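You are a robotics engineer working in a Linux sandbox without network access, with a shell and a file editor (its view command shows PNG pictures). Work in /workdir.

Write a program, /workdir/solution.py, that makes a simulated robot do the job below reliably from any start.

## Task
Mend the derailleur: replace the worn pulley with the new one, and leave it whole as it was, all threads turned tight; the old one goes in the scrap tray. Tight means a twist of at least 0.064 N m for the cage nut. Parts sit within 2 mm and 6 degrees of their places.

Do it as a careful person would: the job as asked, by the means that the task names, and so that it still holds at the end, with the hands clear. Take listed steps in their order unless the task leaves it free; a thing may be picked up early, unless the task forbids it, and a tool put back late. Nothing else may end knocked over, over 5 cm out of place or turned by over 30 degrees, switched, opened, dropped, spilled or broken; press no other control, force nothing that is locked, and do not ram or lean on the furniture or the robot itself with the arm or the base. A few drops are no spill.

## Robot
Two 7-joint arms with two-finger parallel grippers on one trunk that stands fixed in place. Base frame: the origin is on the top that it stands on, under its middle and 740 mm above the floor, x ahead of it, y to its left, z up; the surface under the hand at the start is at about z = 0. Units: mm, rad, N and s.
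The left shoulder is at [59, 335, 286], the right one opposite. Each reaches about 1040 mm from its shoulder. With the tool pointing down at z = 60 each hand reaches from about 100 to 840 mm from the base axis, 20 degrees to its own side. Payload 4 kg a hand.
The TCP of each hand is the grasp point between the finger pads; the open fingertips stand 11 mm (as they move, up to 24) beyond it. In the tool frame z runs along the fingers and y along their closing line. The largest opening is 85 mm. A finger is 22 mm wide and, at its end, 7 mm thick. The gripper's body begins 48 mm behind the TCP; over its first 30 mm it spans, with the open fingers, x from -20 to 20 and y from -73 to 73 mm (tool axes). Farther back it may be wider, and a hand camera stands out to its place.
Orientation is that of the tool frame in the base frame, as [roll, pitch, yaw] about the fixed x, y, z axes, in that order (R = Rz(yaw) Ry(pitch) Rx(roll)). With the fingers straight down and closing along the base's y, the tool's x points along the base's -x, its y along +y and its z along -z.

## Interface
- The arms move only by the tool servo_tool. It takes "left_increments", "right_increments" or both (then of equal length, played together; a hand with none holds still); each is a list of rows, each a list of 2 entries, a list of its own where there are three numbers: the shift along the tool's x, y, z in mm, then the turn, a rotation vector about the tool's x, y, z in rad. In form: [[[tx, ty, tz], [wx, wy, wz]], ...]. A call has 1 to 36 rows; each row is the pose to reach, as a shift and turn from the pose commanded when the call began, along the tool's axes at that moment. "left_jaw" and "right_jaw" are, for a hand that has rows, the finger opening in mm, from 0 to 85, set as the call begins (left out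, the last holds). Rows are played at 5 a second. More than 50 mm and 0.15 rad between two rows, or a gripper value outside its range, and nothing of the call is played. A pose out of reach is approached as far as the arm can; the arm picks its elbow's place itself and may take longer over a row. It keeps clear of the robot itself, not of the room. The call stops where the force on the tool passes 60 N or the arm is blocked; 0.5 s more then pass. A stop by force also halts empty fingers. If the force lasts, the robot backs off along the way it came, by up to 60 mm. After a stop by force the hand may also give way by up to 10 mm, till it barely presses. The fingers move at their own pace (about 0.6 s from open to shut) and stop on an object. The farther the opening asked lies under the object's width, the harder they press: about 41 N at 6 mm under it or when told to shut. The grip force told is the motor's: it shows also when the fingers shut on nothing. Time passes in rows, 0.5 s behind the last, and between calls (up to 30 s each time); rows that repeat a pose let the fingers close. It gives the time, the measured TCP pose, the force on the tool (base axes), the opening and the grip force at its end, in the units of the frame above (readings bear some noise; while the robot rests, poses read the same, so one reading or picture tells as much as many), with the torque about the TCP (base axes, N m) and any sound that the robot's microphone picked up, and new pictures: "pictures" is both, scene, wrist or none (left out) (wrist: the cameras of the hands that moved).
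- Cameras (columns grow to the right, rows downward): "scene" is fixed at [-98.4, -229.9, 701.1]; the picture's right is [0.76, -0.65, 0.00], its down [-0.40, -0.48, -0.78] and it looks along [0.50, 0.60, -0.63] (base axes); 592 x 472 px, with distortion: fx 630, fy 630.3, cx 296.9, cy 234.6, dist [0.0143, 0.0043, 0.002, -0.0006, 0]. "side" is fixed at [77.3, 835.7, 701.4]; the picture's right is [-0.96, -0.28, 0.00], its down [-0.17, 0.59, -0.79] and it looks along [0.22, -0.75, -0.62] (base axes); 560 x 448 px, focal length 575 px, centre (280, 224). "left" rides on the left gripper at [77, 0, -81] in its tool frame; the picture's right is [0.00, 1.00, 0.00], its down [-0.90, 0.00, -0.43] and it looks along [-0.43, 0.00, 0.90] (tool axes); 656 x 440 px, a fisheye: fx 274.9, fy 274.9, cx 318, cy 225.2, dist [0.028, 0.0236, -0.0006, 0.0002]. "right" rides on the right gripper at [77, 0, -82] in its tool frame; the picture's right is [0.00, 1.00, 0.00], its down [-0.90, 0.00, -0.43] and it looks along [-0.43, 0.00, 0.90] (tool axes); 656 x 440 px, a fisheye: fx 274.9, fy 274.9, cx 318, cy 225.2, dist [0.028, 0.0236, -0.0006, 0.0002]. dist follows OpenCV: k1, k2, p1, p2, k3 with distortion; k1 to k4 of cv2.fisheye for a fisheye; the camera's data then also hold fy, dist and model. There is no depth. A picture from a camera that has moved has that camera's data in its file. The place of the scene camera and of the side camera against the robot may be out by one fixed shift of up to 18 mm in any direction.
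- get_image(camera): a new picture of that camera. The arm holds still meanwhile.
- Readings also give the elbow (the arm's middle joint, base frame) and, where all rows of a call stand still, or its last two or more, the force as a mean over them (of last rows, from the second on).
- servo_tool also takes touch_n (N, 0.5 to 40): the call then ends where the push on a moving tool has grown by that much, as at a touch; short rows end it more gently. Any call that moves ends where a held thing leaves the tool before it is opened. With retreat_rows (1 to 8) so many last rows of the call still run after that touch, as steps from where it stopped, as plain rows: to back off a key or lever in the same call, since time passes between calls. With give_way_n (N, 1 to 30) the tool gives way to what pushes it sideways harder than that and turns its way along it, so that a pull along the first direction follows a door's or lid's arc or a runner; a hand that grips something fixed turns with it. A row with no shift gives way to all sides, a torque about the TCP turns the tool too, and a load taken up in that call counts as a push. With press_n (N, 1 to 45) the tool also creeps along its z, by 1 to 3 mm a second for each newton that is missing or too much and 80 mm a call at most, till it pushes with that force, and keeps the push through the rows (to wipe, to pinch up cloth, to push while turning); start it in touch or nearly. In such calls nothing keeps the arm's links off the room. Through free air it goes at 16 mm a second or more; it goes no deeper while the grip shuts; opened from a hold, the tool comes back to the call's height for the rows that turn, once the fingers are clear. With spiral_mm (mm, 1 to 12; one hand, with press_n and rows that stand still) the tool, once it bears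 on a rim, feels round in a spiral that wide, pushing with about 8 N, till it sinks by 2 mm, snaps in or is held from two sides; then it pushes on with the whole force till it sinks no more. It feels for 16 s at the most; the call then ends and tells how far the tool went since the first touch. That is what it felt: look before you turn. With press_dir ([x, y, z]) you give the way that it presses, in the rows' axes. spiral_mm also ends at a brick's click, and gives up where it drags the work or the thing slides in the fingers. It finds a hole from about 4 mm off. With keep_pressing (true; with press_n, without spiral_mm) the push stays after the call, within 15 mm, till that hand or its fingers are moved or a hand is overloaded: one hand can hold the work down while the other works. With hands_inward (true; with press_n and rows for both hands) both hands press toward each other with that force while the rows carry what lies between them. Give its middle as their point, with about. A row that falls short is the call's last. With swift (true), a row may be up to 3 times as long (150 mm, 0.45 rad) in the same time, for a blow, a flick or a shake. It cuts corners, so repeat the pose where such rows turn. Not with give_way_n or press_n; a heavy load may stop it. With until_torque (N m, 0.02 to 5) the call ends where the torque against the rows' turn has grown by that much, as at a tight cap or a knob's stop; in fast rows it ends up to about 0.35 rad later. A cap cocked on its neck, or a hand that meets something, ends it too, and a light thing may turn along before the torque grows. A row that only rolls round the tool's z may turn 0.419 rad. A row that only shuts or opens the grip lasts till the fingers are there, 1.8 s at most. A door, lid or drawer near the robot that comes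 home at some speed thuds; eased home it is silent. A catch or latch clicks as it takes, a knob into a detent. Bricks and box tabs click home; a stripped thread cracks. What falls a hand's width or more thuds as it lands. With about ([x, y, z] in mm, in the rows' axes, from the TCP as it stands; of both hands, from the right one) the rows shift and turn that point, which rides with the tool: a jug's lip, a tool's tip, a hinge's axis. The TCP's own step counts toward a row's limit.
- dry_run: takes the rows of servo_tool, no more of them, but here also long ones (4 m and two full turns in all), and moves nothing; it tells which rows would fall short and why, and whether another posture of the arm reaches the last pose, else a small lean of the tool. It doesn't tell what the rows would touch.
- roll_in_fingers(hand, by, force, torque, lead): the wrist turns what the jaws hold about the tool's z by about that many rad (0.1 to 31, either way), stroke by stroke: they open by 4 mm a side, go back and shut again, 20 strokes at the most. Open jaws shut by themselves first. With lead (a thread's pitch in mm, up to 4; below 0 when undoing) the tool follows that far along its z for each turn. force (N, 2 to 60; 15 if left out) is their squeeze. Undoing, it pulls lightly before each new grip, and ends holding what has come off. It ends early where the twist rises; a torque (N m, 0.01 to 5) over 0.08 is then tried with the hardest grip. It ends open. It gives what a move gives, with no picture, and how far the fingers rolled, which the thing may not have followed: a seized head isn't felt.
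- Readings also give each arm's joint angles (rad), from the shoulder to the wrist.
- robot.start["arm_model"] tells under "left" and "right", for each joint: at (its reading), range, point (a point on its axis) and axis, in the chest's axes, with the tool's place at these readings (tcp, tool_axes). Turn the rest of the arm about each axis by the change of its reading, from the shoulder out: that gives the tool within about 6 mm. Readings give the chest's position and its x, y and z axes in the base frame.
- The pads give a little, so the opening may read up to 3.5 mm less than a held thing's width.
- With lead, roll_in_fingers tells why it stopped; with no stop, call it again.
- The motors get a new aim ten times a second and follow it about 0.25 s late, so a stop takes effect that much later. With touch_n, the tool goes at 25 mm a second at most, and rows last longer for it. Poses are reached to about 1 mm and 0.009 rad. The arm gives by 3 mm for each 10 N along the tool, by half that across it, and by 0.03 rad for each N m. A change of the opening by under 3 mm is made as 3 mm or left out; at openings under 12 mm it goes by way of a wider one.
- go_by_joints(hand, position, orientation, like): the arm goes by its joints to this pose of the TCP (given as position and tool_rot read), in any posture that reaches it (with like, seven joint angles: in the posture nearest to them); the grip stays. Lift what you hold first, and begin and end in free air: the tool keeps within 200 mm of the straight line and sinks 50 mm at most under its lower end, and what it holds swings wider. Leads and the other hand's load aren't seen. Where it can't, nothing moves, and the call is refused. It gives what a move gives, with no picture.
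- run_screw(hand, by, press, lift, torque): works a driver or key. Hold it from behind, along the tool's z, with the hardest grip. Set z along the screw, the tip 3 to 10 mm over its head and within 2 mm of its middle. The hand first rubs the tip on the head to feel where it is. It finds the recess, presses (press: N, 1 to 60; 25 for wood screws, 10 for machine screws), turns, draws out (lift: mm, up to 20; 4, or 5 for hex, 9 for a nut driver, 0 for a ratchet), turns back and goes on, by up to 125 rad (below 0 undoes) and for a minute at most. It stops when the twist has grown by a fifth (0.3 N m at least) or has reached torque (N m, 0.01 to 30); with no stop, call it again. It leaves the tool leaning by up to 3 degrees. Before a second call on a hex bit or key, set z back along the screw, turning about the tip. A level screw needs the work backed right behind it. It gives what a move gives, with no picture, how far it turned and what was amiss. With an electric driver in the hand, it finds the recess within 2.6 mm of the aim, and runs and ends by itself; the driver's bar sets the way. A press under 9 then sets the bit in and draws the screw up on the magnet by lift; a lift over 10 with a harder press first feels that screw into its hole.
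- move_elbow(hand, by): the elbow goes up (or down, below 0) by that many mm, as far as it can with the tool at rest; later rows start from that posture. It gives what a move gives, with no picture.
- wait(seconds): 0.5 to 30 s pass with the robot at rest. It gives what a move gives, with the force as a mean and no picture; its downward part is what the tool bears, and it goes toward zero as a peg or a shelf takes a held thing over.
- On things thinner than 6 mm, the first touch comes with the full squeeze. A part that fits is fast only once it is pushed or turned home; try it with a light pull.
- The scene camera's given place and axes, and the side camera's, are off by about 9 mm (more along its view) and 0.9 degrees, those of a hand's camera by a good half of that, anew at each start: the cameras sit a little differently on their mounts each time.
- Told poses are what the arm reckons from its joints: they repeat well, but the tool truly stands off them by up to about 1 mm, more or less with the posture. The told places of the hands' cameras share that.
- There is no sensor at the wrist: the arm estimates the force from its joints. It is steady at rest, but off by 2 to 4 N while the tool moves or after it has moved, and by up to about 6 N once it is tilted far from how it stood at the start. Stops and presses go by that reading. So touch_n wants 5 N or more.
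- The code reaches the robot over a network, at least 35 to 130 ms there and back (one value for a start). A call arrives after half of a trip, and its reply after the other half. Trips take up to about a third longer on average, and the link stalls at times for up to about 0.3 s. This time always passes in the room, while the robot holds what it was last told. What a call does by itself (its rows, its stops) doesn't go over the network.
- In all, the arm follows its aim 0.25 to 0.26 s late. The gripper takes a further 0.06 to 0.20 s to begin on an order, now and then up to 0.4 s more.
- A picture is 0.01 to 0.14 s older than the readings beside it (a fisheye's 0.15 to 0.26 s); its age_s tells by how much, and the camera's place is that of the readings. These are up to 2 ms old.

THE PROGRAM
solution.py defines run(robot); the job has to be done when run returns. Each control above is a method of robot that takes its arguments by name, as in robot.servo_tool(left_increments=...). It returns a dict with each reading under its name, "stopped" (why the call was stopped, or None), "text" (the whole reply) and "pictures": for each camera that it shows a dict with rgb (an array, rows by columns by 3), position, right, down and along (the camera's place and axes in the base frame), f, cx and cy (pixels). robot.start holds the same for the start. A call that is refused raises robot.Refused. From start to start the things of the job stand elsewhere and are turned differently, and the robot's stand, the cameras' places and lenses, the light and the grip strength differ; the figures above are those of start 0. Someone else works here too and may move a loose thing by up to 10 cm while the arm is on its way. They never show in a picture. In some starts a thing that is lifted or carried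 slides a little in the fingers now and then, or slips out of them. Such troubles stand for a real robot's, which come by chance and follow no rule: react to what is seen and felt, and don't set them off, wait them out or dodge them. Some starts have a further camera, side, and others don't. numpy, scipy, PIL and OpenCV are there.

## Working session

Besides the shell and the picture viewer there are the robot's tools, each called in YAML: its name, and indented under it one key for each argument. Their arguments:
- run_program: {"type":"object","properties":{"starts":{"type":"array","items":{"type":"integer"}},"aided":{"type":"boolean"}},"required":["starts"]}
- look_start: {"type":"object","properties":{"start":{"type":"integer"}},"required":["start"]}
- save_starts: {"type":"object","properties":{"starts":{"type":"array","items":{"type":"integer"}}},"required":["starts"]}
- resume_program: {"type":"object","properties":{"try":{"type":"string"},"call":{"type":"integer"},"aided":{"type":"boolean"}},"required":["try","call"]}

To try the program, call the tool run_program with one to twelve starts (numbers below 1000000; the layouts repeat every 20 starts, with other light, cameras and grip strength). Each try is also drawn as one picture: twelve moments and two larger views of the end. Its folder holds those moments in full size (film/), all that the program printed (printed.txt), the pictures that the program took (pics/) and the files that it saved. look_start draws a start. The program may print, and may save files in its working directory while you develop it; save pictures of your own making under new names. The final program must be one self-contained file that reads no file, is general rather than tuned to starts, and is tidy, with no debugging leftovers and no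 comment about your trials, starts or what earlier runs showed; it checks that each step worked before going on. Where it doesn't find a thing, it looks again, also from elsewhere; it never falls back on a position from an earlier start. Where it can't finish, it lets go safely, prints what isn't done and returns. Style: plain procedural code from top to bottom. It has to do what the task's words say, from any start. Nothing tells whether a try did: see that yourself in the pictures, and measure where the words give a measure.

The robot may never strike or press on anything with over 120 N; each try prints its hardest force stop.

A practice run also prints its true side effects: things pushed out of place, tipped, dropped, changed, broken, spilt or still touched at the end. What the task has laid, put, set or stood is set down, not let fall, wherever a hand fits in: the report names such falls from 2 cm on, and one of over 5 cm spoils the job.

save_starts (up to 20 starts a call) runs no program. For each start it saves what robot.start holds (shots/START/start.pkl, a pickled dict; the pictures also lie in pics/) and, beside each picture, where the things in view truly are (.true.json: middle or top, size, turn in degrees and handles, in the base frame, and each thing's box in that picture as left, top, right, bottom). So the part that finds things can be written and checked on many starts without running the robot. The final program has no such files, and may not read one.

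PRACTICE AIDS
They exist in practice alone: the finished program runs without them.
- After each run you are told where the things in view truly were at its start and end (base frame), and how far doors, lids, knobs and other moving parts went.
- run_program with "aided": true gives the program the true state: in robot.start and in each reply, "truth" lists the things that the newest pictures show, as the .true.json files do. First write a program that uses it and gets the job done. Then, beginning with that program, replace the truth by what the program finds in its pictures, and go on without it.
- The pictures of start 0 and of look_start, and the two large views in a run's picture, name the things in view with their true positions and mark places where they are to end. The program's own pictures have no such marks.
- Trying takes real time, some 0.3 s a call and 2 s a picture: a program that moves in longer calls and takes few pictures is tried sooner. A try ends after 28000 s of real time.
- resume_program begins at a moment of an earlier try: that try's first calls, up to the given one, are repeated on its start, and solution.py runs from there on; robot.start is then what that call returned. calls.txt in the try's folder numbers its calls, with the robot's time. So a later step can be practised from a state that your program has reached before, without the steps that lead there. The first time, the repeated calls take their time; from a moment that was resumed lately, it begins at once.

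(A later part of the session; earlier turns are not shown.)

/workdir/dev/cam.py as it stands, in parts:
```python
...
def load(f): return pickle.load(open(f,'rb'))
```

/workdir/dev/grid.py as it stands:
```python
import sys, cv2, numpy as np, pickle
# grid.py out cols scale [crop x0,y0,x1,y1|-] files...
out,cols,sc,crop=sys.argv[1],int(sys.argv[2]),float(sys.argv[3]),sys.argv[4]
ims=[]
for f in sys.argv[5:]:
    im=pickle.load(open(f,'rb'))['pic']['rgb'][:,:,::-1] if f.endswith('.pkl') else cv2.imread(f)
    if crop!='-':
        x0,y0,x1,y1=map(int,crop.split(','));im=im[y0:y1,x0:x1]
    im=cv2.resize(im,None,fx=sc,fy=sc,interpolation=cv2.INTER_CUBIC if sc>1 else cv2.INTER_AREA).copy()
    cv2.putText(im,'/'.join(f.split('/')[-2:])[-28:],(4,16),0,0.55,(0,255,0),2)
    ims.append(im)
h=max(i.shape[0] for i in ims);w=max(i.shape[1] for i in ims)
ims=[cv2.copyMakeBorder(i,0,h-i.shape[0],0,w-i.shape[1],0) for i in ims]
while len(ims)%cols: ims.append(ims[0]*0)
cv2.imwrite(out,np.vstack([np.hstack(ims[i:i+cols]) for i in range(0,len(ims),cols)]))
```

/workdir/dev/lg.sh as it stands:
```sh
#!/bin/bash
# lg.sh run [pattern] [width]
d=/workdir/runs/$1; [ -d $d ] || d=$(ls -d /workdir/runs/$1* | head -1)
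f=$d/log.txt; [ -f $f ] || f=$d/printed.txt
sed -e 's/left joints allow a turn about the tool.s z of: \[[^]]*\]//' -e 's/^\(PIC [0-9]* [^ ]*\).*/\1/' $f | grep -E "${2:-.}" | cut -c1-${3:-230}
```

```bash
cd /workdir; head -c 900 runs/016_start10/printed.txt; echo; head -3 runs/016_start10/calls.txt | cut -c1-300; ls runs/016_start10/film runs/016_start10/pics | head -30; python3 - <<'E'
import pickle
for s in range(20):
    d=pickle.load(open(f'/workdir/shots/{s}/start.pkl','rb'))
    print(s,d['right_position'],d['right_joint angles'],d['right_elbow'],'L',d['left_position'],d['chest position'])
E
```

```text
  3.7 rt2 rest_right_arm p[396.8 484.7 296.1] e[-0.1  0.1 -0.2] F[0.0, -0.4, 0.3] Tz0.02 w85.2/0.1 right joints allow a turn about the tool's z of: [6.109, 0.0] | the right upper arm leant on something, up to 106 N | hardest press of base, trunk or arm so far: 91 N | stopped in row 14 (right hand): the arm was blocked (upper arm on something outside); the c
   fit 0 1 find_stand/rectangles/match [765.7 573.2  29. ] 1.332 score 0.78
   fit 0 2 find_stand/rectangles/match [357.83 397.42  29.  ] 1.573 score 0.79
   fit 0 3 find_stand/rectangles/match [769.95 412.99  29.  ] 2.840 score 0.66
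   fit 0 4 find_stand/rectangles/match [772.88 271.34  29.  ] 3.025 score 0.49
   fit 0 5 find_stand/rectangles/match [560.86 192.72  29.  ] 1.636 score 0.59
  7.5 rt5 find_stand/look_at/fly/move p[357.4 383.7 320.7] e[-0.4  0.   0.7] F[-0.2, 1.3, 1.3] Tz-0.07 w85.2/0.0 left joints allow a turn about the 
1 3.7 s servo_tool
2 7.5 s servo_tool
3 8.4 s go_by_joints
runs/016_start10/film:
00_0s.png
01_37s.png
02_61s.png
03_100s.png
04_146s.png
05_184s.png
06_257s.png
07_323s.png
08_447s.png
09_614s.png
10_709s.png
11_860s.png

runs/016_start10/pics:
000_left.json
000_left.png
000_right.json
000_right.png
000_scene.json
000_scene.png
000_side.json
000_side.png
006_left.json
006_left.png
011_left.json
011_left.png
018_left.json
018_left.png
023_left.json
0 [376.2, 11.4, 350.7] [0.833, 0.367, 0.019, 1.262, -0.007, 1.513, 2.327] [166.1, -222.0, 678.9] L [404.6, 523.1, 311.2] [0.1, 0.0, 285.7]
1 [430.6, -161.9, 314.8] [-0.129, 0.328, -0.763, 1.536, 0.23, 1.37, 2.487] [189.0, -354.2, 686.2] L [487.7, 239.5, 281.5] [0.0, 0.0, 285.7]
2 [375.6, 11.7, 313.6] [0.862, 0.377, 0.061, 1.365, -0.023, 1.4, 2.34] [165.0, -216.0, 677.1] L [477.3, 616.7, 277.6] [0.2, -0.1, 285.9]
3 [371.5, 64.0, 269.8] [0.906, 0.487, 0.014, 1.337, -0.009, 1.316, 2.248] [186.2, -178.0, 658.0] L [446.1, 565.1, 297.8] [0.1, -0.1, 285.7]
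4 [430.3, -162.3, 283.6] [-0.138, 0.354, -0.771, 1.613, 0.255, 1.278, 2.464] [199.1, -356.9, 682.0] L [491.6, 231.9, 302.4] [-0.2, -0.1, 285.7]
5 [493.3, -229.3, 288.3] [-0.443, 0.572, -1.126, 1.475, 0.518, 1.417, 2.443] [257.9, -433.9, 642.9] L [406.8, 213.4, 357.7] [0.0, 0.1, 285.8]
6 [376.3, 3.2, 265.8] [0.799, 0.393, -0.012, 1.499, 0.005, 1.25, 2.328] [176.0, -217.9, 675.0] L [433.9, 531.1, 308.2] [-0.1, 0.1, 285.7]
7 [501.7, -208.7, 270.8] [-0.323, 0.564, -0.977, 1.47, 0.471, 1.356, 2.461] [266.8, -408.1, 644.1] L [469.5, 272.3, 355.0] [-0.0, 0.1, 285.9]
8 [451.2, 89.2, 281.7] [0.806, 0.667, -0.024, 0.984, 0.016, 1.491, 2.314] [244.0, -146.1, 616.1] L [430.2, 569.8, 346.9] [-0.1, 0.1, 285.9]
9 [373.2, 47.1, 342.5] [0.915, 0.431, 0.07, 1.19, -0.031, 1.522, 2.292] [171.8, -194.1, 668.2] L [470.8, 526.0, 308.3] [0.2, 0.0, 285.9]
10 [371.4, 60.9, 278.6] [0.908, 0.476, 0.023, 1.323, -0.012, 1.34, 2.255] [182.8, -181.0, 660.0] L [396.9, 484.6, 296.3] [-0.3, -0.0, 285.8]
11 [376.7, 3.2, 362.9] [0.829, 0.349, 0.031, 1.25, -0.01, 1.539, 2.342] [161.2, -227.0, 681.1] L [396.4, 540.6, 361.4] [0.2, -0.0, 286.0]
12 [369.4, 70.1, 367.8] [0.948, 0.469, 0.072, 1.047, -0.031, 1.623, 2.257] [175.9, -178.1, 661.0] L [365.2, 505.7, 354.4] [0.1, -0.1, 285.8]
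13 [368.6, 74.0, 343.2] [0.988, 0.478, 0.131, 1.115, -0.061, 1.552, 2.271] [170.9, -170.9, 658.9] L [410.6, 630.5, 275.5] [0.0, 0.1, 286.0]
14 [492.3, -230.5, 268.9] [-0.433, 0.571, -1.079, 1.524, 0.51, 1.353, 2.452] [258.1, -431.0, 643.0] L [413.1, 200.3, 301.2] [0.2, -0.1, 285.7]
15 [429.0, -164.8, 345.1] [-0.15, 0.309, -0.785, 1.463, 0.218, 1.459, 2.506] [181.1, -356.0, 688.1] L [426.4, 172.1, 361.0] [0.1, -0.2, 285.7]
16 [439.5, -135.6, 307.1] [0.012, 0.358, -0.653, 1.497, 0.22, 1.358, 2.461] [204.1, -334.8, 680.8] L [410.9, 205.9, 351.0] [-0.1, -0.1, 285.8]
17 [495.9, -224.5, 308.6] [-0.414, 0.553, -1.105, 1.414, 0.492, 1.468, 2.464] [255.0, -424.9, 646.9] L [423.7, 177.4, 329.0] [0.1, 0.0, 285.8]
18 [415.7, -197.1, 367.2] [-0.433, 0.305, -1.077, 1.468, 0.269, 1.525, 2.505] [166.0, -388.9, 688.9] L [494.7, 225.6, 283.6] [0.1, 0.1, 285.8]
19 [443.5, -120.3, 336.8] [0.171, 0.344, -0.476, 1.384, 0.155, 1.452, 2.499] [198.0, -312.0, 683.1] L [401.9, 223.4, 324.2] [0.1, -0.0, 285.7]
```

View /workdir/runs/016_start10/film.png

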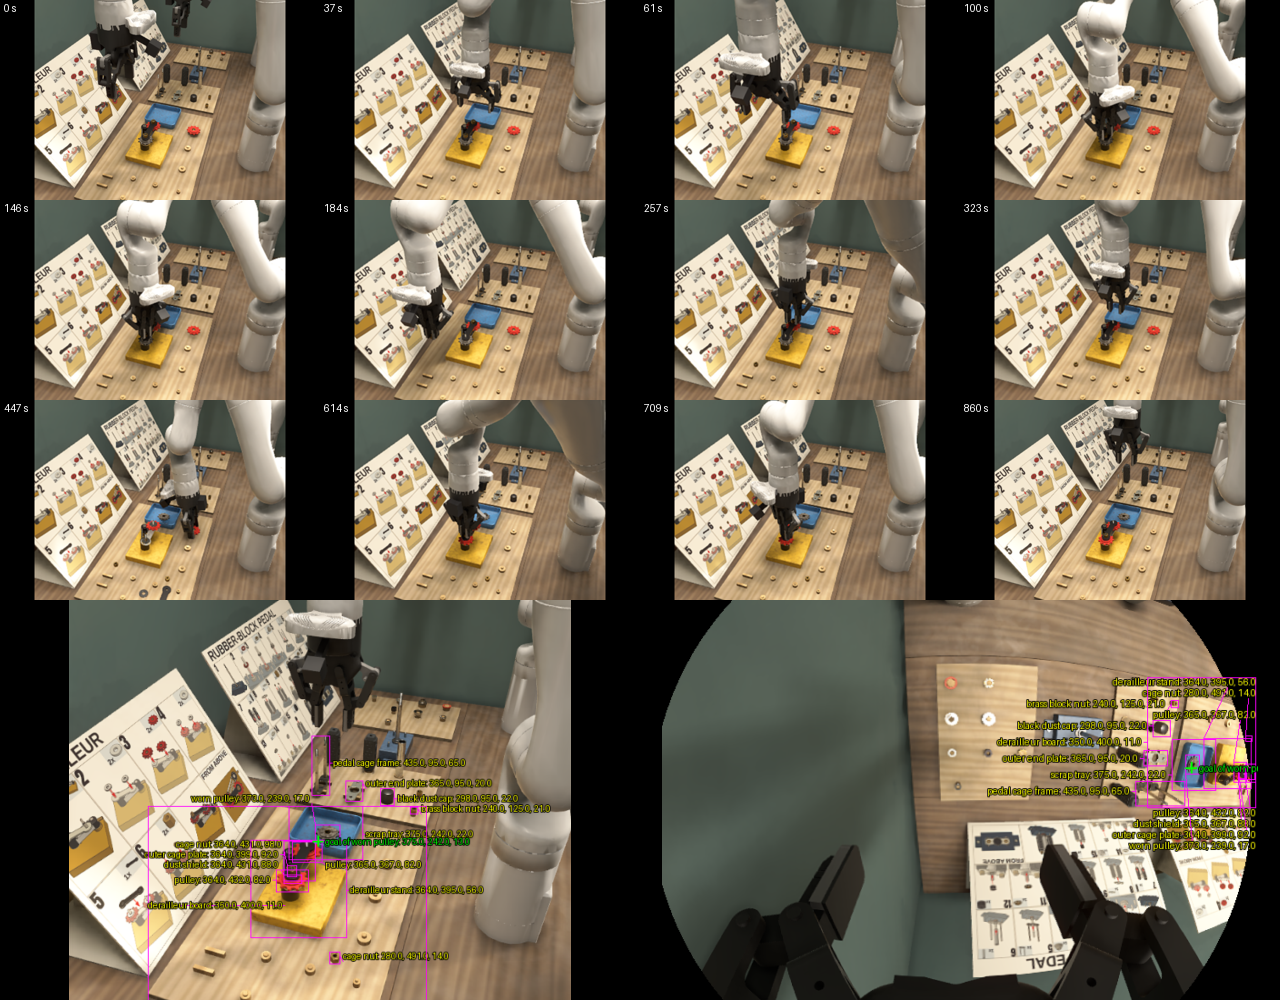

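```bash
cd /workdir; python3 - <<'E'
import pickle,glob
for s in (3,4,5,6,7,8,9,10,11,12,13,15):
    d=pickle.load(open(f'/workdir/runs/016_start{s}/v001.pkl','rb'))['last']
    print(s,d['right_position'],d['right_tool_rot'],d['right_joint angles'],d['right_elbow'])
d=pickle.load(open('/workdir/shots/10/start.pkl','rb'))
for j in d['arm_model']['right']['joints'] if 'joints' in d['arm_model']['right'] else [d['arm_model']['right']]: print(j)
print({k:v for k,v in d['arm_model']['right'].items() if k!='joints'})
E
head -1 runs/016_start10/printed.txt | cut -c200-900; python3 dev/grid.py /tmp/a.png 5 0.45 - $(for s in 0 1 2 3 4 5 6 7 8 9 10 11 12 13 14 15 16 17 18 19; do echo shots/$s/pics/000_right.png; done)
```

```text
3 [330.2, -399.9, 399.8] [3.138, 0.002, 3.14] [1.103, -0.279, 1.026, 1.665, 0.236, 1.621, 3.06] [18.1, -433.1, 691.9]
4 [329.4, -400.2, 400.4] [3.14, 0.0, -3.141] [-1.662, 0.417, -1.955, 1.616, 0.387, 1.681, 2.861] [31.0, -493.0, 673.0]
5 [329.9, -400.7, 400.0] [-3.141, 0.001, -3.142] [-1.597, 0.476, -1.983, 1.618, 0.438, 1.71, 2.777] [41.2, -516.9, 662.0]
6 [329.6, -400.3, 399.2] [-3.141, 0.0, -3.142] [1.096, -0.278, 1.023, 1.669, 0.236, 1.62, 3.061] [16.8, -431.9, 692.0]
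7 [330.2, -400.0, 400.1] [3.141, 0.0, -3.14] [-1.73, 0.354, -1.929, 1.614, 0.332, 1.651, 2.95] [24.0, -466.0, 683.1]
8 [330.3, -400.3, 399.2] [-3.141, 0.0, -3.141] [1.103, -0.278, 1.028, 1.667, 0.237, 1.62, 3.06] [18.0, -432.0, 692.0]
9 [330.1, -400.0, 399.4] [3.14, -0.002, -3.141] [1.108, -0.278, 1.031, 1.665, 0.237, 1.623, 3.06] [17.9, -432.0, 692.1]
10 [335.0, -354.5, 384.3] [-3.129, -0.012, 3.119] [0.819, -0.148, 0.766, 1.709, 0.113, 1.553, 3.058] [26.0, -376.9, 702.8]
11 [335.1, -345.6, 395.0] [3.14, 0.0, 3.14] [0.78, -0.154, 0.707, 1.682, 0.098, 1.574, 3.061] [22.1, -376.9, 702.0]
12 [329.7, -400.5, 400.0] [-3.142, 0.0, -3.14] [1.105, -0.281, 1.026, 1.665, 0.239, 1.621, 3.06] [18.1, -432.9, 691.9]
13 [330.4, -399.7, 399.8] [3.141, 0.0, 3.141] [1.108, -0.278, 1.03, 1.665, 0.237, 1.621, 3.058] [17.7, -431.9, 692.0]
15 [329.9, -400.2, 399.4] [-3.141, 0.0, 3.142] [-1.522, 0.541, -2.014, 1.618, 0.492, 1.752, 2.683] [56.0, -541.9, 648.9]
{'at': [0.90827, 0.47665, 0.02251, 1.32348, -0.01187, 1.34076, 2.25531], 'range': [[-3.05433, 3.05433], [-2.19911, 2.19911], [-3.05433, 3.05433], [0.03491, 2.53073], [-3.05433, 3.05433], [-2.04204, 2.04204], [-3.05433, 3.05433]], 'point': [[60.0, -330.0, -128.3], [64.2, -333.3, 0.0], [128.6, -261.1, 187.0], [183.1, -181.0, 373.8], [306.6, -19.8, 326.4], [371.7, 60.2, 302.4], [371.5, 60.5, 134.9]], 'axis': [[0.0, 0.0, 1.0], [-0.7884, 0.6152, 0.0], [-0.2822, -0.3617, -0.8886], [-0.7759, 0.6308, -0.0104], [-0.6162, -0.7541, 0.2271], [-0.7742, 0.6329, 0.0012], [0.0003, -0.0015, 1.0]], 'slides': [False, False, False, False, False, False, False], 'tcp': [371.5, 60.8, -7.1], 'tool_axes': [[-1.0, 0.0008, 0.0003], [0.0008, 1.0, 0.0015], [-0.0003, 0.0015, -1.0]]}
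{'at': [0.90827, 0.47665, 0.02251, 1.32348, -0.01187, 1.34076, 2.25531], 'range': [[-3.05433, 3.05433], [-2.19911, 2.19911], [-3.05433, 3.05433], [0.03491, 2.53073], [-3.05433, 3.05433], [-2.04204, 2.04204], [-3.05433, 3.05433]], 'point': [[60.0, -330.0, -128.3], [64.2, -333.3, 0.0], [128.6, -261.1, 187.0], [183.1, -181.0, 373.8], [306.6, -19.8, 326.4], [371.7, 60.2, 302.4], [371.5, 60.5, 134.9]], 'axis': [[0.0, 0.0, 1.0], [-0.7884, 0.6152, 0.0], [-0.2822, -0.3617, -0.8886], [-0.7759, 0.6308, -0.0104], [-0.6162, -0.7541, 0.2271], [-0.7742, 0.6329, 0.0012], [0.0003, -0.0015, 1.0]], 'slides': [False, False, False, False, False, False, False], 'tcp': [371.5, 60.8, -7.1], 'tool_axes': [[-1.0, 0.0008, 0.0003], [0.0008, 1.0, 0.0015], [-0.0003, 0.0015, -1.0]]}
ng, up to 106 N | hardest press of base, trunk or arm so far: 91 N | stopped in row 14 (right hand): the arm was blocked (upper arm on something outside); the c
```

View /tmp/a.png

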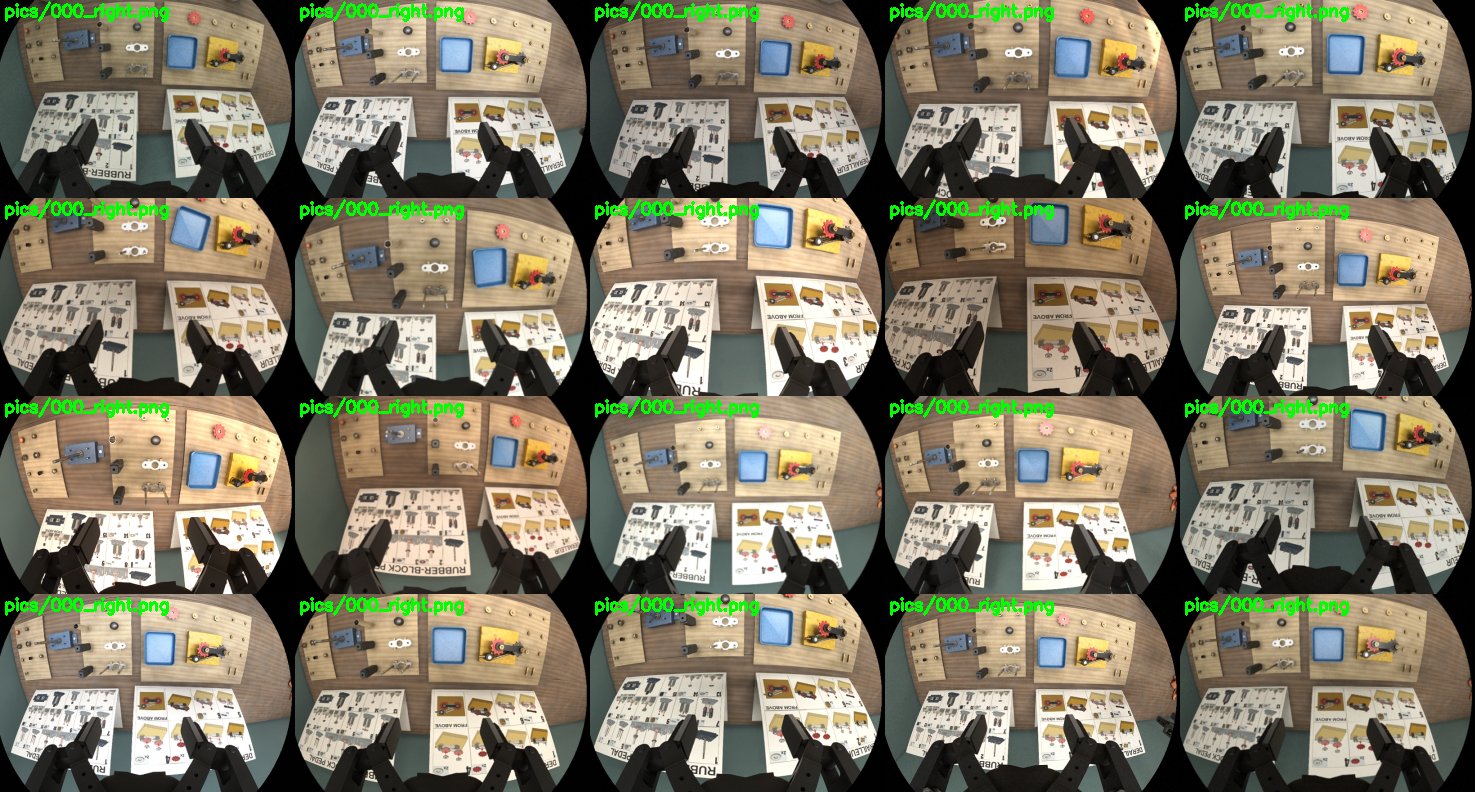

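```bash
cd /workdir; grep -l -E "leant|hardest press|blocked" runs/*/printed.txt; head -1 runs/016_start11/printed.txt | cut -c100-600; grep -h -o -E "stopped[^|]*" runs/016_*/printed.txt | sed 's/[0-9.]\+/N/g' | cut -c1-170 | sort | uniq -c | sort -rn | head; python3 - <<'E'
import pickle,glob,numpy as np
for s in (3,4,5,6,7,9,10,11,12,13,15):
    E=np.array([pickle.load(open(f,'rb'))['last']['left_elbow'] for f in glob.glob(f'/workdir/runs/016_start{s}/v*.pkl')])
    print(s,E.min(0),E.max(0))
E
python3 dev/grid.py /tmp/a.png 2 0.75 - runs/016_start3/board*.png runs/016_start13/board*.png runs/016_start4/board*.png runs/016_start9/board*.png
```

```text
runs/014_start11/printed.txt
runs/016_start10/printed.txt
runs/016_start11/printed.txt
1 right joints allow a turn about the tool's z of: [6.109, 0.0] | the right upper arm leant on something, up to 35 N | stopped in row 12 (right hand): the arm was blocked (upper arm on something outside); the commanded pose is now the measured one
    115 stopped in row N (left hand): the force on the tool changed by as much as was asked; the commanded pose now lies on the row's line, as far along as the tool got
     24 stopped: the twist at the wrist rose to the torque asked for
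      8 stopped in row N (left hand): the force on the tool changed by as much as was asked; the commanded pose now lies on the row's line, as far alo
      7 stopped in row N (left hand): the force on the tool changed by as much as was asked; the co
      6 stopped in row N (left hand): the force on the tool changed by as much as was asked; the c
      6 stopped in row N (left hand): it sank and bears again, or is held from two sides; the commanded pose is now the measured one
      2 stopped in row N (left hand): the held thing left the tool; the commanded pose is now the measured one
      2 stopped in row N (left hand): the force on the tool changed by as much as was asked; the commanded pose now lies on the row's line, as far alon
      2 stopped in row N (left hand): the force on the tool changed by as much as was asked; the commanded pose now lies on the row's line, as far al
      1 stopped in row N (right hand): the arm was blocked (upper arm on something outside); the commanded pose is now the measured one
3 [  5.  288.1 678.1] [212.  364.1 707. ]
4 [ -1.8 -21.9 516. ] [291.9 355.8 702.9]
5 [ -6.9 -12.1 531.1] [308.  366.  702.9]
6 [ 48.1  29.9 549.8] [315.8 379.1 707. ]
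7 [ -2.  -26.9 509. ] [302. 360. 704.]
9 [ 55.8  56.1 574.9] [300.9 362.  707. ]
10 [ 56.1 140.1 602.1] [322.2 469.9 707.3]
11 [ 10.1 244.1 618. ] [316.  433.  706.1]
12 [ 24.1  63.8 576.9] [302.  389.9 707. ]
13 [ 58.  32. 576.] [260.9 434.8 706.1]
15 [  7. -14. 528.] [254.  317.1 703. ]
```

View /tmp/a.png

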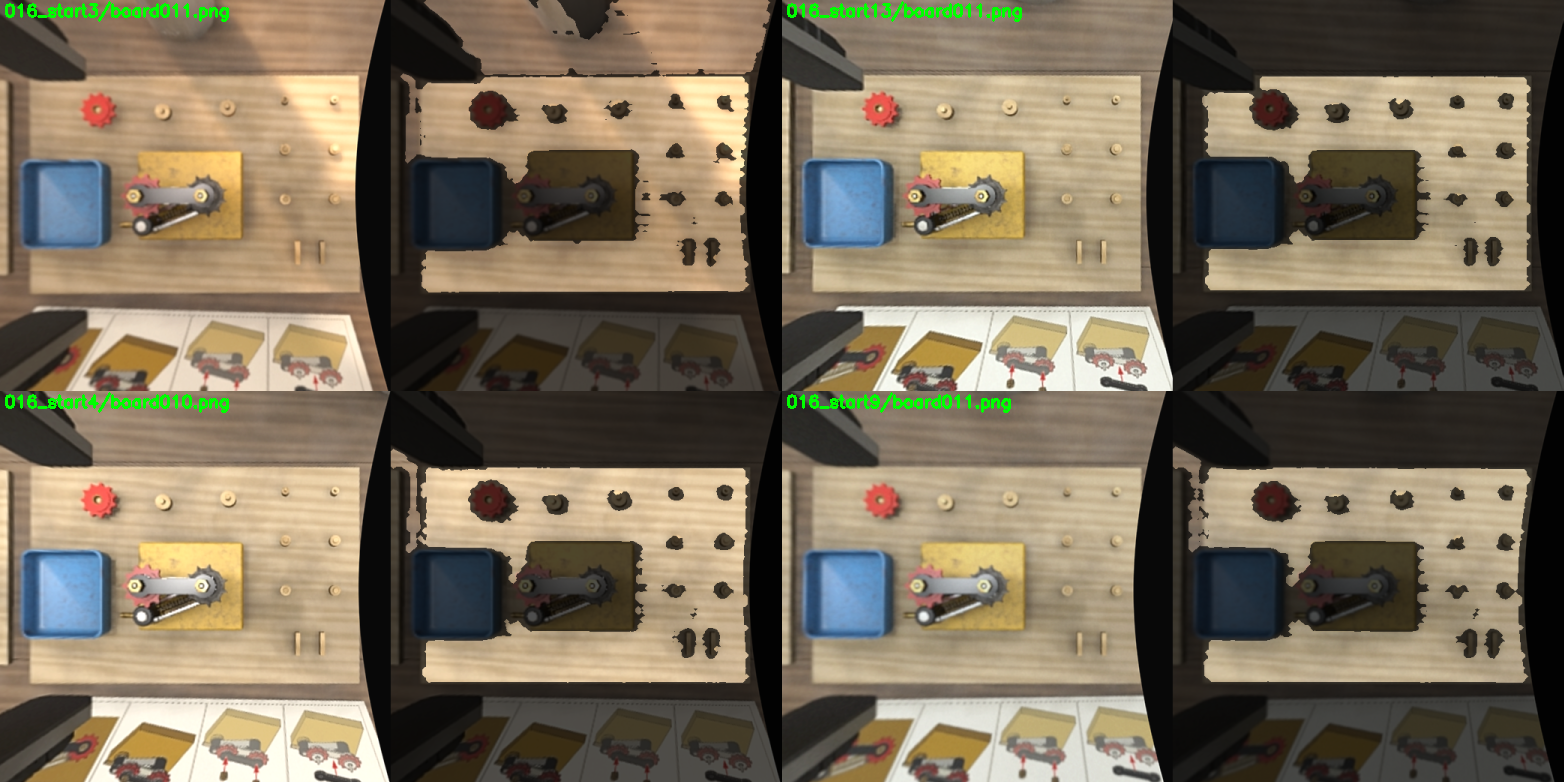

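```bash
cd /workdir; dev/lg.sh 016_start12 . 200 | awk '/slipped/ && !f {f=NR} {a[NR]=$0} END{for(i=f-22;i<f+1;i++)print a[i]}' | sed 's/ rt[0-9]*//; s/handle\///' | cut -c1-170; echo; dev/lg.sh 016_start15 . 200 | awk '/slipped/ && !f {f=NR} {a[NR]=$0} END{for(i=f-10;i<f+1;i++)print a[i]}'| sed 's/ rt[0-9]*//; s/handle\///' | cut -c1-170; grep "^PIC" runs/016_start9/printed.txt | awk '{printf "%s %s ", $2,$3; n=split($0,a,"dust_shield"); for(i=2;i<=n;i++){split(a[i],b," "); printf "%s%s%s ",b[1],b[2],b[3]}; print ""}' | sed -n 18,30p
```

```text
  505.8 get_hold_of/pick_up/fly p[340.6 450.1 146. ] e[ 0.1 -0.5 -0.2] F[-0.4, -0.5, 0.3] Tz-0.01 w45.2/0.0 
  507.1 get_hold_of/pick_up/move p[340.1 450.5  75.9] e[-0.4 -0.1 -0.2] F[0.4, -1.1, 1.5] Tz0.13 w45.2/0.0 
PIC 30 get_hold_of/pick_up/look
   fit 30 1 get_hold_of/pick_up/match [340.02 449.92  14.06] 1.574 score 0.84
## crossing cage plate [340.47 450.58  14.06] [340.24 450.86  15.93] 0.4374403351716172 0.7399451718210187 0.8359633210209767
  510.6 get_hold_of/pick_up/move p[340.1 450.5  76.1] e[-0.4 -0.1 -0. ] F[0.3, -1.2, 1.2] Tz0.15 w25.3/0.1 
  513.1 get_hold_of/pick_up/land/feel/move p[340.7 450.4  36.9] e[ 0.2 -0.2 -0.4] F[0.6, 0.1, 1.2] Tz0.21 w25.3/0.1 
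  515.4 get_hold_of/pick_up/land/feel/move p[340.5 451.   32.6] e[0.  0.4 9.3] F[1.1, 0.0, 1.8] Tz0.03 w25.3/0.0  | stopped in row 8 (left hand): the force on the tool ch
## ground -0.7481466865411903
  516.1 get_hold_of/pick_up/move p[340.7 450.8  32.6] e[ 0.2 -0.2  0. ] F[1.2, -0.2, 1.5] Tz0.02 w25.3/0.2 
  517.8 get_hold_of/pick_up/grip/set_jaw p[340.7 450.9  33. ] e[ 0.2 -0.1  0.4] F[0.4, -0.1, -0.2] Tz0.05 w16.0/24.5 
## gripped cage plate [-0.32 -0.22 23.68]
  519.3 get_hold_of/pick_up/feel/move p[340.4 450.7  45.1] e[-0.1 -0.3  0.5] F[-1.1, 0.4, -0.6] Tz0.04 w16.0/24.3 
  521.1 put_on/sight_stand/look_at/fly/move p[339.9 450.7 146.4] e[-0.6 -0.3  0.2] F[0.1, 0.0, -0.4] Tz-0.12 w16.0/24.5 
  523.8 put_on/sight_stand/look_at/fly/move p[364.7 248.  145.8] e[-0.4  0.6 -0.4] F[-0.3, 0.1, 0.9] Tz-0.01 w16.0/23.7 
  524.8 put_on/sight_stand/look_at/fly p[365.4 248.4 146.9] e[0.3 1.  0.7] F[-0.4, 0.1, -0.7] Tz-0.04 w16.0/23.7 
PIC 31 put_on/sight_stand/look_at/look
   fit 31 1 put_on/sight_stand/match [365.63 298.73  29.56] -1.575 score 0.79
   fit 31 2 put_on/sight_stand/match [365.06 299.96  29.56] -1.571 score 0.75
   fit 31 3 put_on/sits_well/match [ -0.41   0.76 -19.68] -1.581 score 0.58
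## in hand cage plate [-1.08 -0.4 ] 0.578571723560124
  527.3 put_on/carry/fly/move p[365.3 301.3 146.8] e[0.  1.5 0.6] F[-0.7, -1.8, 0.3] Tz0.04 w0.0/18.2  | stopped in row 2 (left hand): the held thing left the tool; the c
The cage plate slipped out of the fingers.

   fit 17 2 get_hold_of/take_off/sight_stand/match [364.41  47.66  29.66] -1.577 score 0.79
  328.0 get_hold_of/take_off/fly/move p[364.9  48.1 146.1] e[-0.4 -0.2 -0.2] F[1.5, -0.8, -0.1] Tz0.01 w24.3/0.1 
  328.9 get_hold_of/take_off/fly p[365.4  48.  146.4] e[ 0.1 -0.3  0.1] F[1.7, -0.6, -0.6] Tz-0.02 w24.3/0.0 
  330.9 get_hold_of/take_off/descend/feel/move p[365.8  48.2 118.3] e[ 0.5 -0.1 -0. ] F[0.1, 0.3, 0.4] Tz0.02 w24.3/0.0 
  332.4 get_hold_of/take_off/descend/feel/move p[365.4  48.6 114.4] e[0.1 0.3 0.1] F[0.5, -0.9, 0.8] Tz-0.02 w24.3/0.1 
  333.6 get_hold_of/take_off/grip/set_jaw p[365.5  47.5 114.3] e[ 0.2 -0.8 -0. ] F[-0.8, -1.1, 0.8] Tz0.15 w15.9/21.6 
## gripped cage plate [ 0.8  -0.23 24.03]
  337.6 get_hold_of/take_off/feel/move p[365.1  47.9 130.4] e[-0.2 -0.4  0.1] F[0.4, 0.4, -0.1] Tz0.06 w15.9/21.4 
  338.5 park/carry/fly/move p[365.6  48.3 146.6] e[0.3 0.  0.3] F[0.6, 0.4, -1.1] Tz-0.15 w15.9/22.4 
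  339.8 park/carry/fly/move p[345.6 154.2 146. ] e[  8.7 -43.6  -0.3] F[0.0, 0.0, 0.2] Tz-0.03 w0.0/15.7  | stopped in row 5 (left hand): the held thing left the tool; th
The cage plate slipped out of the fingers.
18 handle/get_hold_of/take_off/sight_stand/look_at/look [365,332,88]/-90.0/0 [365,268,88]/-90.0/0 
19 handle/park/look [365,332,88]/-90.0/0 [365,268,88]/-90.0/0 
20 handle/get_hold_of/take_off/sight_stand/look_at/look [365,332,88]/-90.0/0 [365,268,88]/-90.0/0 
21 handle/park/look [286,451,124]/-91.0/0 [365,268,88]/-90.0/0 
22 handle/get_hold_of/take_off/sight_stand/look_at/look [286,451,11]/-91.0/0 [365,268,88]/-90.0/0 
23 handle/scrap/look_at/look [365,332,77]/-90.0/0 [286,451,11]/-91.0/0 [365,268,88]/-90.0/0 
24 handle/get_hold_of/pick_up/look_at/look [365,332,77]/-90.0/0 [286,451,11]/-91.0/0 [365,268,88]/-90.0/0 
25 handle/get_hold_of/pick_up/look [286,451,11]/-91.0/0 [365,268,88]/-90.0/0 
26 handle/put_on/sight_stand/look_at/look [365,332,77]/-90.0/0 [286,451,11]/-91.0/0 [365,268,88]/-90.0/0 
27 handle/put_on/sight_stand/look_at/look [364,248,124]/-91.0/3 [286,451,11]/-91.0/0 [365,268,88]/-90.0/0 
28 handle/put_on/park/look [384,211,11]/62.0/180 [286,451,11]/-91.0/0 [365,267,88]/-90.0/0 
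29 handle/get_hold_of/pick_up/look_at/look [384,211,11]/62.0/180 [286,451,11]/-91.0/0 [365,267,88]/-90.0/0 
30 handle/get_hold_of/pick_up/look [286,451,11]/-91.0/0 [365,267,88]/-90.0/0 
```

```bash
cd /workdir; dev/lg.sh 016_start9 . 220 | awk '/^PIC 24/{f=1} /^PIC 28/{f=0} f' | sed 's/ rt[0-9]*//; s/handle\///; s/| stopped in row/STOP/' | cut -c1-150; grep -E "^PIC 2[5-8] " runs/016_start9/printed.txt | grep -o -E " pulley\[[^]]*\][^ ]*" ; python3 dev/grid.py /tmp/a.png 3 1.5 170,100,470,400 runs/016_start9/v02[5-7].pkl runs/016_start12/v031.pkl runs/016_start12/v032.pkl runs/016_start15/v018.pkl
```

```text
PIC 24 get_hold_of/pick_up/look_at/look
   fit 24 1 get_hold_of/pick_up/match [253.49 179.94  17.96] 0.321 score 0.37
  432.2 get_hold_of/pick_up/fly/move p[254.7 180.1 146.1] e[0.1 0.1 0. ] F[-2.0, -0.3, 0.3] Tz-0.1 w72.9/0.0 
  433.1 get_hold_of/pick_up/fly p[254.6 180.2 145.9] e[ 0.   0.2 -0.2] F[-1.3, -0.2, -0.4] Tz-0.07 w72.9/0.2 
  434.6 get_hold_of/pick_up/move p[254.3 180.   73.2] e[-0.3  0.  -0.5] F[-0.8, 2.2, 1.7] Tz-0.1 w72.9/0.0 
PIC 25 get_hold_of/pick_up/look
   fit 25 1 get_hold_of/pick_up/match [251.05 179.7   17.96] 0.333 score 0.40
## crossing new pulley [253.49 179.94  17.96] [254.17 179.85  23.31] 0.2719479831148667 0.3743235173379578 0.4025708127454026
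  438.0 get_hold_of/pick_up/move p[255.7 180.   73.5] e[ 0.5 -0.  -0.2] F[-2.0, 2.1, 1.3] Tz-0.1 w52.9/0.0 
  440.4 get_hold_of/pick_up/land/feel/move p[254.6 180.7  39.5] e[-0.6  0.7 -0.1] F[1.9, 0.6, 2.0] Tz-0.04 w52.9/0.0 
  443.8 get_hold_of/pick_up/land/feel/move p[255.1 179.8  30. ] e[-0.1 -0.2  4.4] F[0.3, 0.8, 1.5] Tz0.01 w52.9/0.0  STOP 14 (left hand): the force on
## ground -5.61811386868807
  444.8 get_hold_of/pick_up/move p[255.1 179.9  37.3] e[0.  0.1 0.3] F[0.3, 1.7, 0.7] Tz-0.15 w52.9/0.1 
  446.5 get_hold_of/pick_up/grip/set_jaw p[255.1 179.9  37.3] e[0.  0.1 0.3] F[0.3, 1.6, 1.2] Tz-0.2 w43.7/31.7 
## gripped new pulley [ 0.11 -0.15 22.01]
  448.1 get_hold_of/pick_up/feel/move p[255.  180.2  49. ] e[-0.1  0.4 -0. ] F[0.0, 1.7, 1.7] Tz-0.29 w43.7/31.7 
  449.7 put_on/sight_stand/look_at/fly/move p[255.  180.5 146.4] e[-0.1  0.7  0.3] F[-0.4, 0.7, -0.5] Tz-0.06 w43.7/32.3 
  452.7 put_on/sight_stand/look_at/fly/move p[364.7 247.1 146.1] e[0.7 0.3 0. ] F[-2.2, 0.6, 0.1] Tz-0.11 w43.7/32.0 
  453.6 put_on/sight_stand/look_at/fly p[364.  247.5 145.7] e[ 0.   0.7 -0.4] F[0.4, 1.9, 0.0] Tz-0.07 w43.7/32.0 
PIC 26 put_on/sight_stand/look_at/look
   fit 26 1 put_on/sight_stand/match [364.41 298.12  29.46] -1.572 score 0.82
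   fit 26 2 put_on/sight_stand/match [363.98 299.32  29.46] -1.573 score 0.77
   fit 26 3 put_on/sits_well/match [ -1.76   0.59 -13.99] 0.285 score 0.63
## in hand new pulley [ 0.81 -0.69] 0.6307132233954569
  457.3 put_on/carry/fly/move p[364.3 331.7 146.1] e[-0.7 -0.1  0. ] F[0.2, 0.8, 0.0] Tz-0.11 w43.7/31.3 
  458.3 put_on/carry/fly p[364.6 331.5 146. ] e[-0.4 -0.3 -0.1] F[-0.3, 1.1, 0.1] Tz-0.11 w43.7/31.7 
  459.9 put_on/feel/move p[365.2 332.  127.9] e[ 0.2  0.2 -0.2] F[-2.0, 1.3, 0.6] Tz-0.05 w43.7/31.6 
  464.3 put_on/feel/move p[365.2 331.8 109.2] e[ 0.2 -0.  -0.4] F[0.4, 2.3, 0.3] Tz-0.09 w43.7/31.6 
  467.9 put_on/feel/move p[364.8 331.8  98.1] e[-0.2 -0.   7. ] F[0.0, 1.3, 2.0] Tz-0.04 w43.7/31.6  STOP 15 (left hand): the force on the tool change
## put on new pulley -1.9569955055340529
  471.5 put_on/feel/move p[365.5 332.2 128. ] e[ 0.7  0.4 -0.1] F[1.3, 1.2, -1.7] Tz-0.02 w43.7/32.0 
  472.3 put_on/sight_stand/look_at/fly/move p[364.5 331.6 146.2] e[-0.3 -0.2  0.1] F[3.1, 0.1, -0.7] Tz-0.16 w43.7/32.1 
  473.5 put_on/sight_stand/look_at/fly/move p[364.2 247.2 146.1] e[0.3 0.2 0. ] F[-0.8, 3.1, 1.5] Tz-0.15 w43.7/31.8 
  474.4 put_on/sight_stand/look_at/fly p[364.  247.4 146.2] e[0.1 0.4 0.1] F[-0.2, 0.8, 1.4] Tz-0.16 w43.7/31.1 
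PIC 27 put_on/sight_stand/look_at/look
   fit 27 1 put_on/sight_stand/match [364.41 297.86  29.46] -1.571 score 0.80
   fit 27 2 put_on/sight_stand/match [364.02 299.    29.46] -1.573 score 0.78
   fit 27 3 put_on/sits_well/match [ -2.36   0.49 -13.99] 0.288 score 0.62
## in hand new pulley [1.42 0.07] 0.624633292523035
  477.0 put_on/carry/fly/move p[364.5 331.8 145.6] e[-0.5  0.3 -0.5] F[-0.5, 1.5, -0.9] Tz-0.12 w43.7/31.8 
  477.8 put_on/carry/fly p[364.7 331.5 145.5] e[-0.3  0.  -0.6] F[-1.0, 1.6, -1.3] Tz-0.14 w43.7/31.3 
  479.4 put_on/feel/move p[365.2 331.8 127.9] e[ 0.2  0.3 -0.2] F[1.5, 2.4, 0.5] Tz-0.11 w43.7/31.2 
  483.9 put_on/feel/move p[364.1 331.7 109.3] e[-0.9  0.2 -0.3] F[-0.3, 1.1, 0.5] Tz-0.08 w43.7/31.2 
  488.3 put_on/feel/move p[364.4 331.2  95.1] e[-0.6 -0.3  4. ] F[0.0, 0.3, -0.4] Tz0.01 w43.7/31.7  STOP 19 (left hand): the force on the tool change
## put on new pulley -4.956995505534053
  492.3 put_on/feel/move p[365.2 331.2 128.5] e[0.8 0.  0.4] F[-0.1, 0.7, -0.4] Tz-0.11 w43.7/31.8 
  493.2 put_on/park/carry/fly/move p[365.5 331.9 146. ] e[ 1.1  0.7 -0.1] F[-1.3, 1.9, 2.0] Tz-0.21 w43.7/32.0 
  496.4 put_on/park/carry/fly/move p[458.  298.5 145.9] e[ 0.9  0.9 -0.2] F[0.7, 4.0, -0.2] Tz-0.13 w43.2/31.5 
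  497.3 put_on/park/carry/fly p[457.1 297.8 145.8] e[ 0.   0.2 -0.3] F[0.4, 1.1, -0.2] Tz-0.14 w43.2/31.1 
 pulley[255, 179, 21]/-90.0/0
 pulley[365, 267, 82]/-90.0/0
 pulley[364, 248, 130]/-2.0/3
 pulley[365, 267, 82]/-90.0/0
 pulley[364, 248, 130]/-2.0/3
 pulley[365, 267, 82]/-90.0/0
 pulley[454, 298, 133]/-90.0/1
 pulley[365, 267, 82]/-90.0/0
```

View /tmp/a.png

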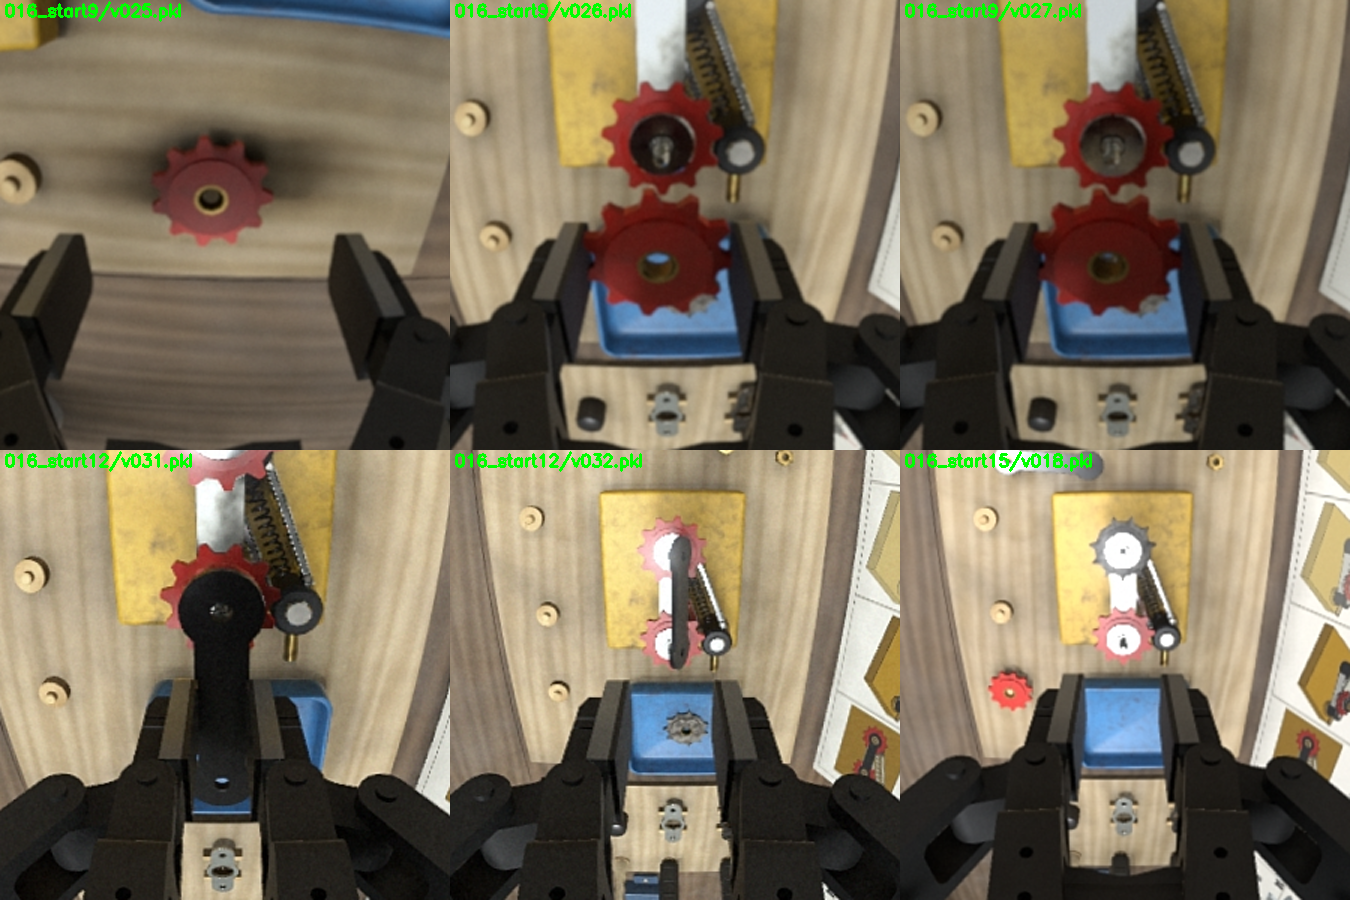

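```bash
cd /workdir; python3 - <<'E'
import pickle,glob,numpy as np
N={'first cage nut':'cage nut','second cage nut':'cage nut','cage plate':'outer cage plate','dust shield':'dust shield','worn pulley':'worn pulley','new pulley':'pulley'}
for s in (3,4,5,6,7,9,10,11,12,13,15):
    out=[]
    for f in sorted(glob.glob(f'/workdir/runs/016_start{s}/v*.pkl')):
        d=pickle.load(open(f,'rb'))
        if d['held'] and 'dbg' not in d['where'] and len(out)<10:
            p=np.array(d['last']['left_position'])
            T=[t for t in d['truth'] if t['name']==N[d['held']] and np.linalg.norm(np.array(t['centre'])-p)<40]
            if T:
                t=T[0]; o=np.array(t['centre'])-p
                out.append('%s(%.0f,%.0f,%.0f)t%d'%(d['held'].split()[-1][:2],*o,t['tilt']))
    print(s,d['last']['left_grasp_force'],' '.join(out))
E
python3 dev/grid.py /tmp/a.png 2 1.3 - runs/016_start9/v050.pkl runs/016_start9/v029.pkl runs/016_start15/v020.pkl runs/016_start12/v034.pkl
```

```text
3 20.9 nu(-0,0,-20)t0 nu(-0,0,-20)t0
4 0.1 nu(-0,0,-21)t0 nu(0,1,-20)t0 pl(0,-1,-23)t0 sh(0,-0,-23)t0 pu(-0,-1,-18)t0 pu(1,0,-17)t1 sh(-0,0,-23)t0 pl(-1,0,-23)t0 nu(-0,-0,-20)t0 nu(0,0,-20)t0
5 0.0 nu(1,1,-21)t0 nu(1,0,-20)t0 pl(1,1,-23)t0 sh(1,1,-23)t0 pu(1,-1,-18)t0 pu(1,-2,-19)t1 sh(1,-0,-23)t0 pl(1,0,-22)t0 nu(1,0,-21)t0 nu(1,-1,-19)t0
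6 0.0 nu(-0,0,-20)t0 nu(-0,0,-20)t0 pl(-0,0,-22)t0 sh(0,0,-22)t0 pu(0,-0,-18)t0 pu(0,-2,-19)t3 sh(-0,-2,-23)t0 pl(0,-1,-22)t0 nu(-0,-1,-20)t0 nu(-1,-1,-21)t0
7 0.0 nu(1,0,-20)t0 nu(1,1,-21)t0 pl(1,1,-22)t0 sh(1,-0,-23)t0 pu(1,-0,-18)t0 pu(1,-1,-20)t0 sh(1,-0,-22)t0 pl(1,-1,-22)t0 nu(1,-1,-22)t0 nu(1,-2,-21)t0
9 31.6 nu(-0,1,-20)t0 nu(0,1,-21)t0 pl(-0,1,-23)t0 sh(-0,0,-22)t0 pu(-0,0,-18)t0 pu(0,1,-16)t3 pu(0,1,-16)t3 pu(-3,0,-13)t1 pu(0,1,-18)t0 pu(1,1,-18)t1
10 0.0 nu(1,1,-20)t0 nu(0,1,-21)t0 pl(1,1,-22)t0 sh(0,1,-22)t0 pu(-0,0,-18)t0 pu(1,-1,-16)t11 sh(1,-0,-22)t0 pl(0,1,-23)t0 nu(1,0,-21)t0
11 0.0 nu(0,0,-20)t0 nu(-0,0,-20)t0 pl(-0,-0,-23)t0 sh(0,-0,-23)t0 pu(0,-0,-17)t1 pu(0,-2,-17)t20 sh(-0,0,-22)t0 pl(0,1,-23)t0 nu(0,-1,-20)t0 nu(-0,-0,-21)t0
12 0.1 nu(0,0,-20)t0 nu(-0,0,-20)t0 pl(0,0,-23)t0 sh(-1,0,-23)t0 pu(0,-0,-19)t0 pu(0,-1,-19)t1 sh(-0,-0,-22)t0 pl(-0,-0,-24)t0
13 26.0 nu(-0,1,-21)t0 nu(-0,1,-20)t0
15 0.1 nu(0,0,-20)t1 nu(-0,-1,-21)t0
```

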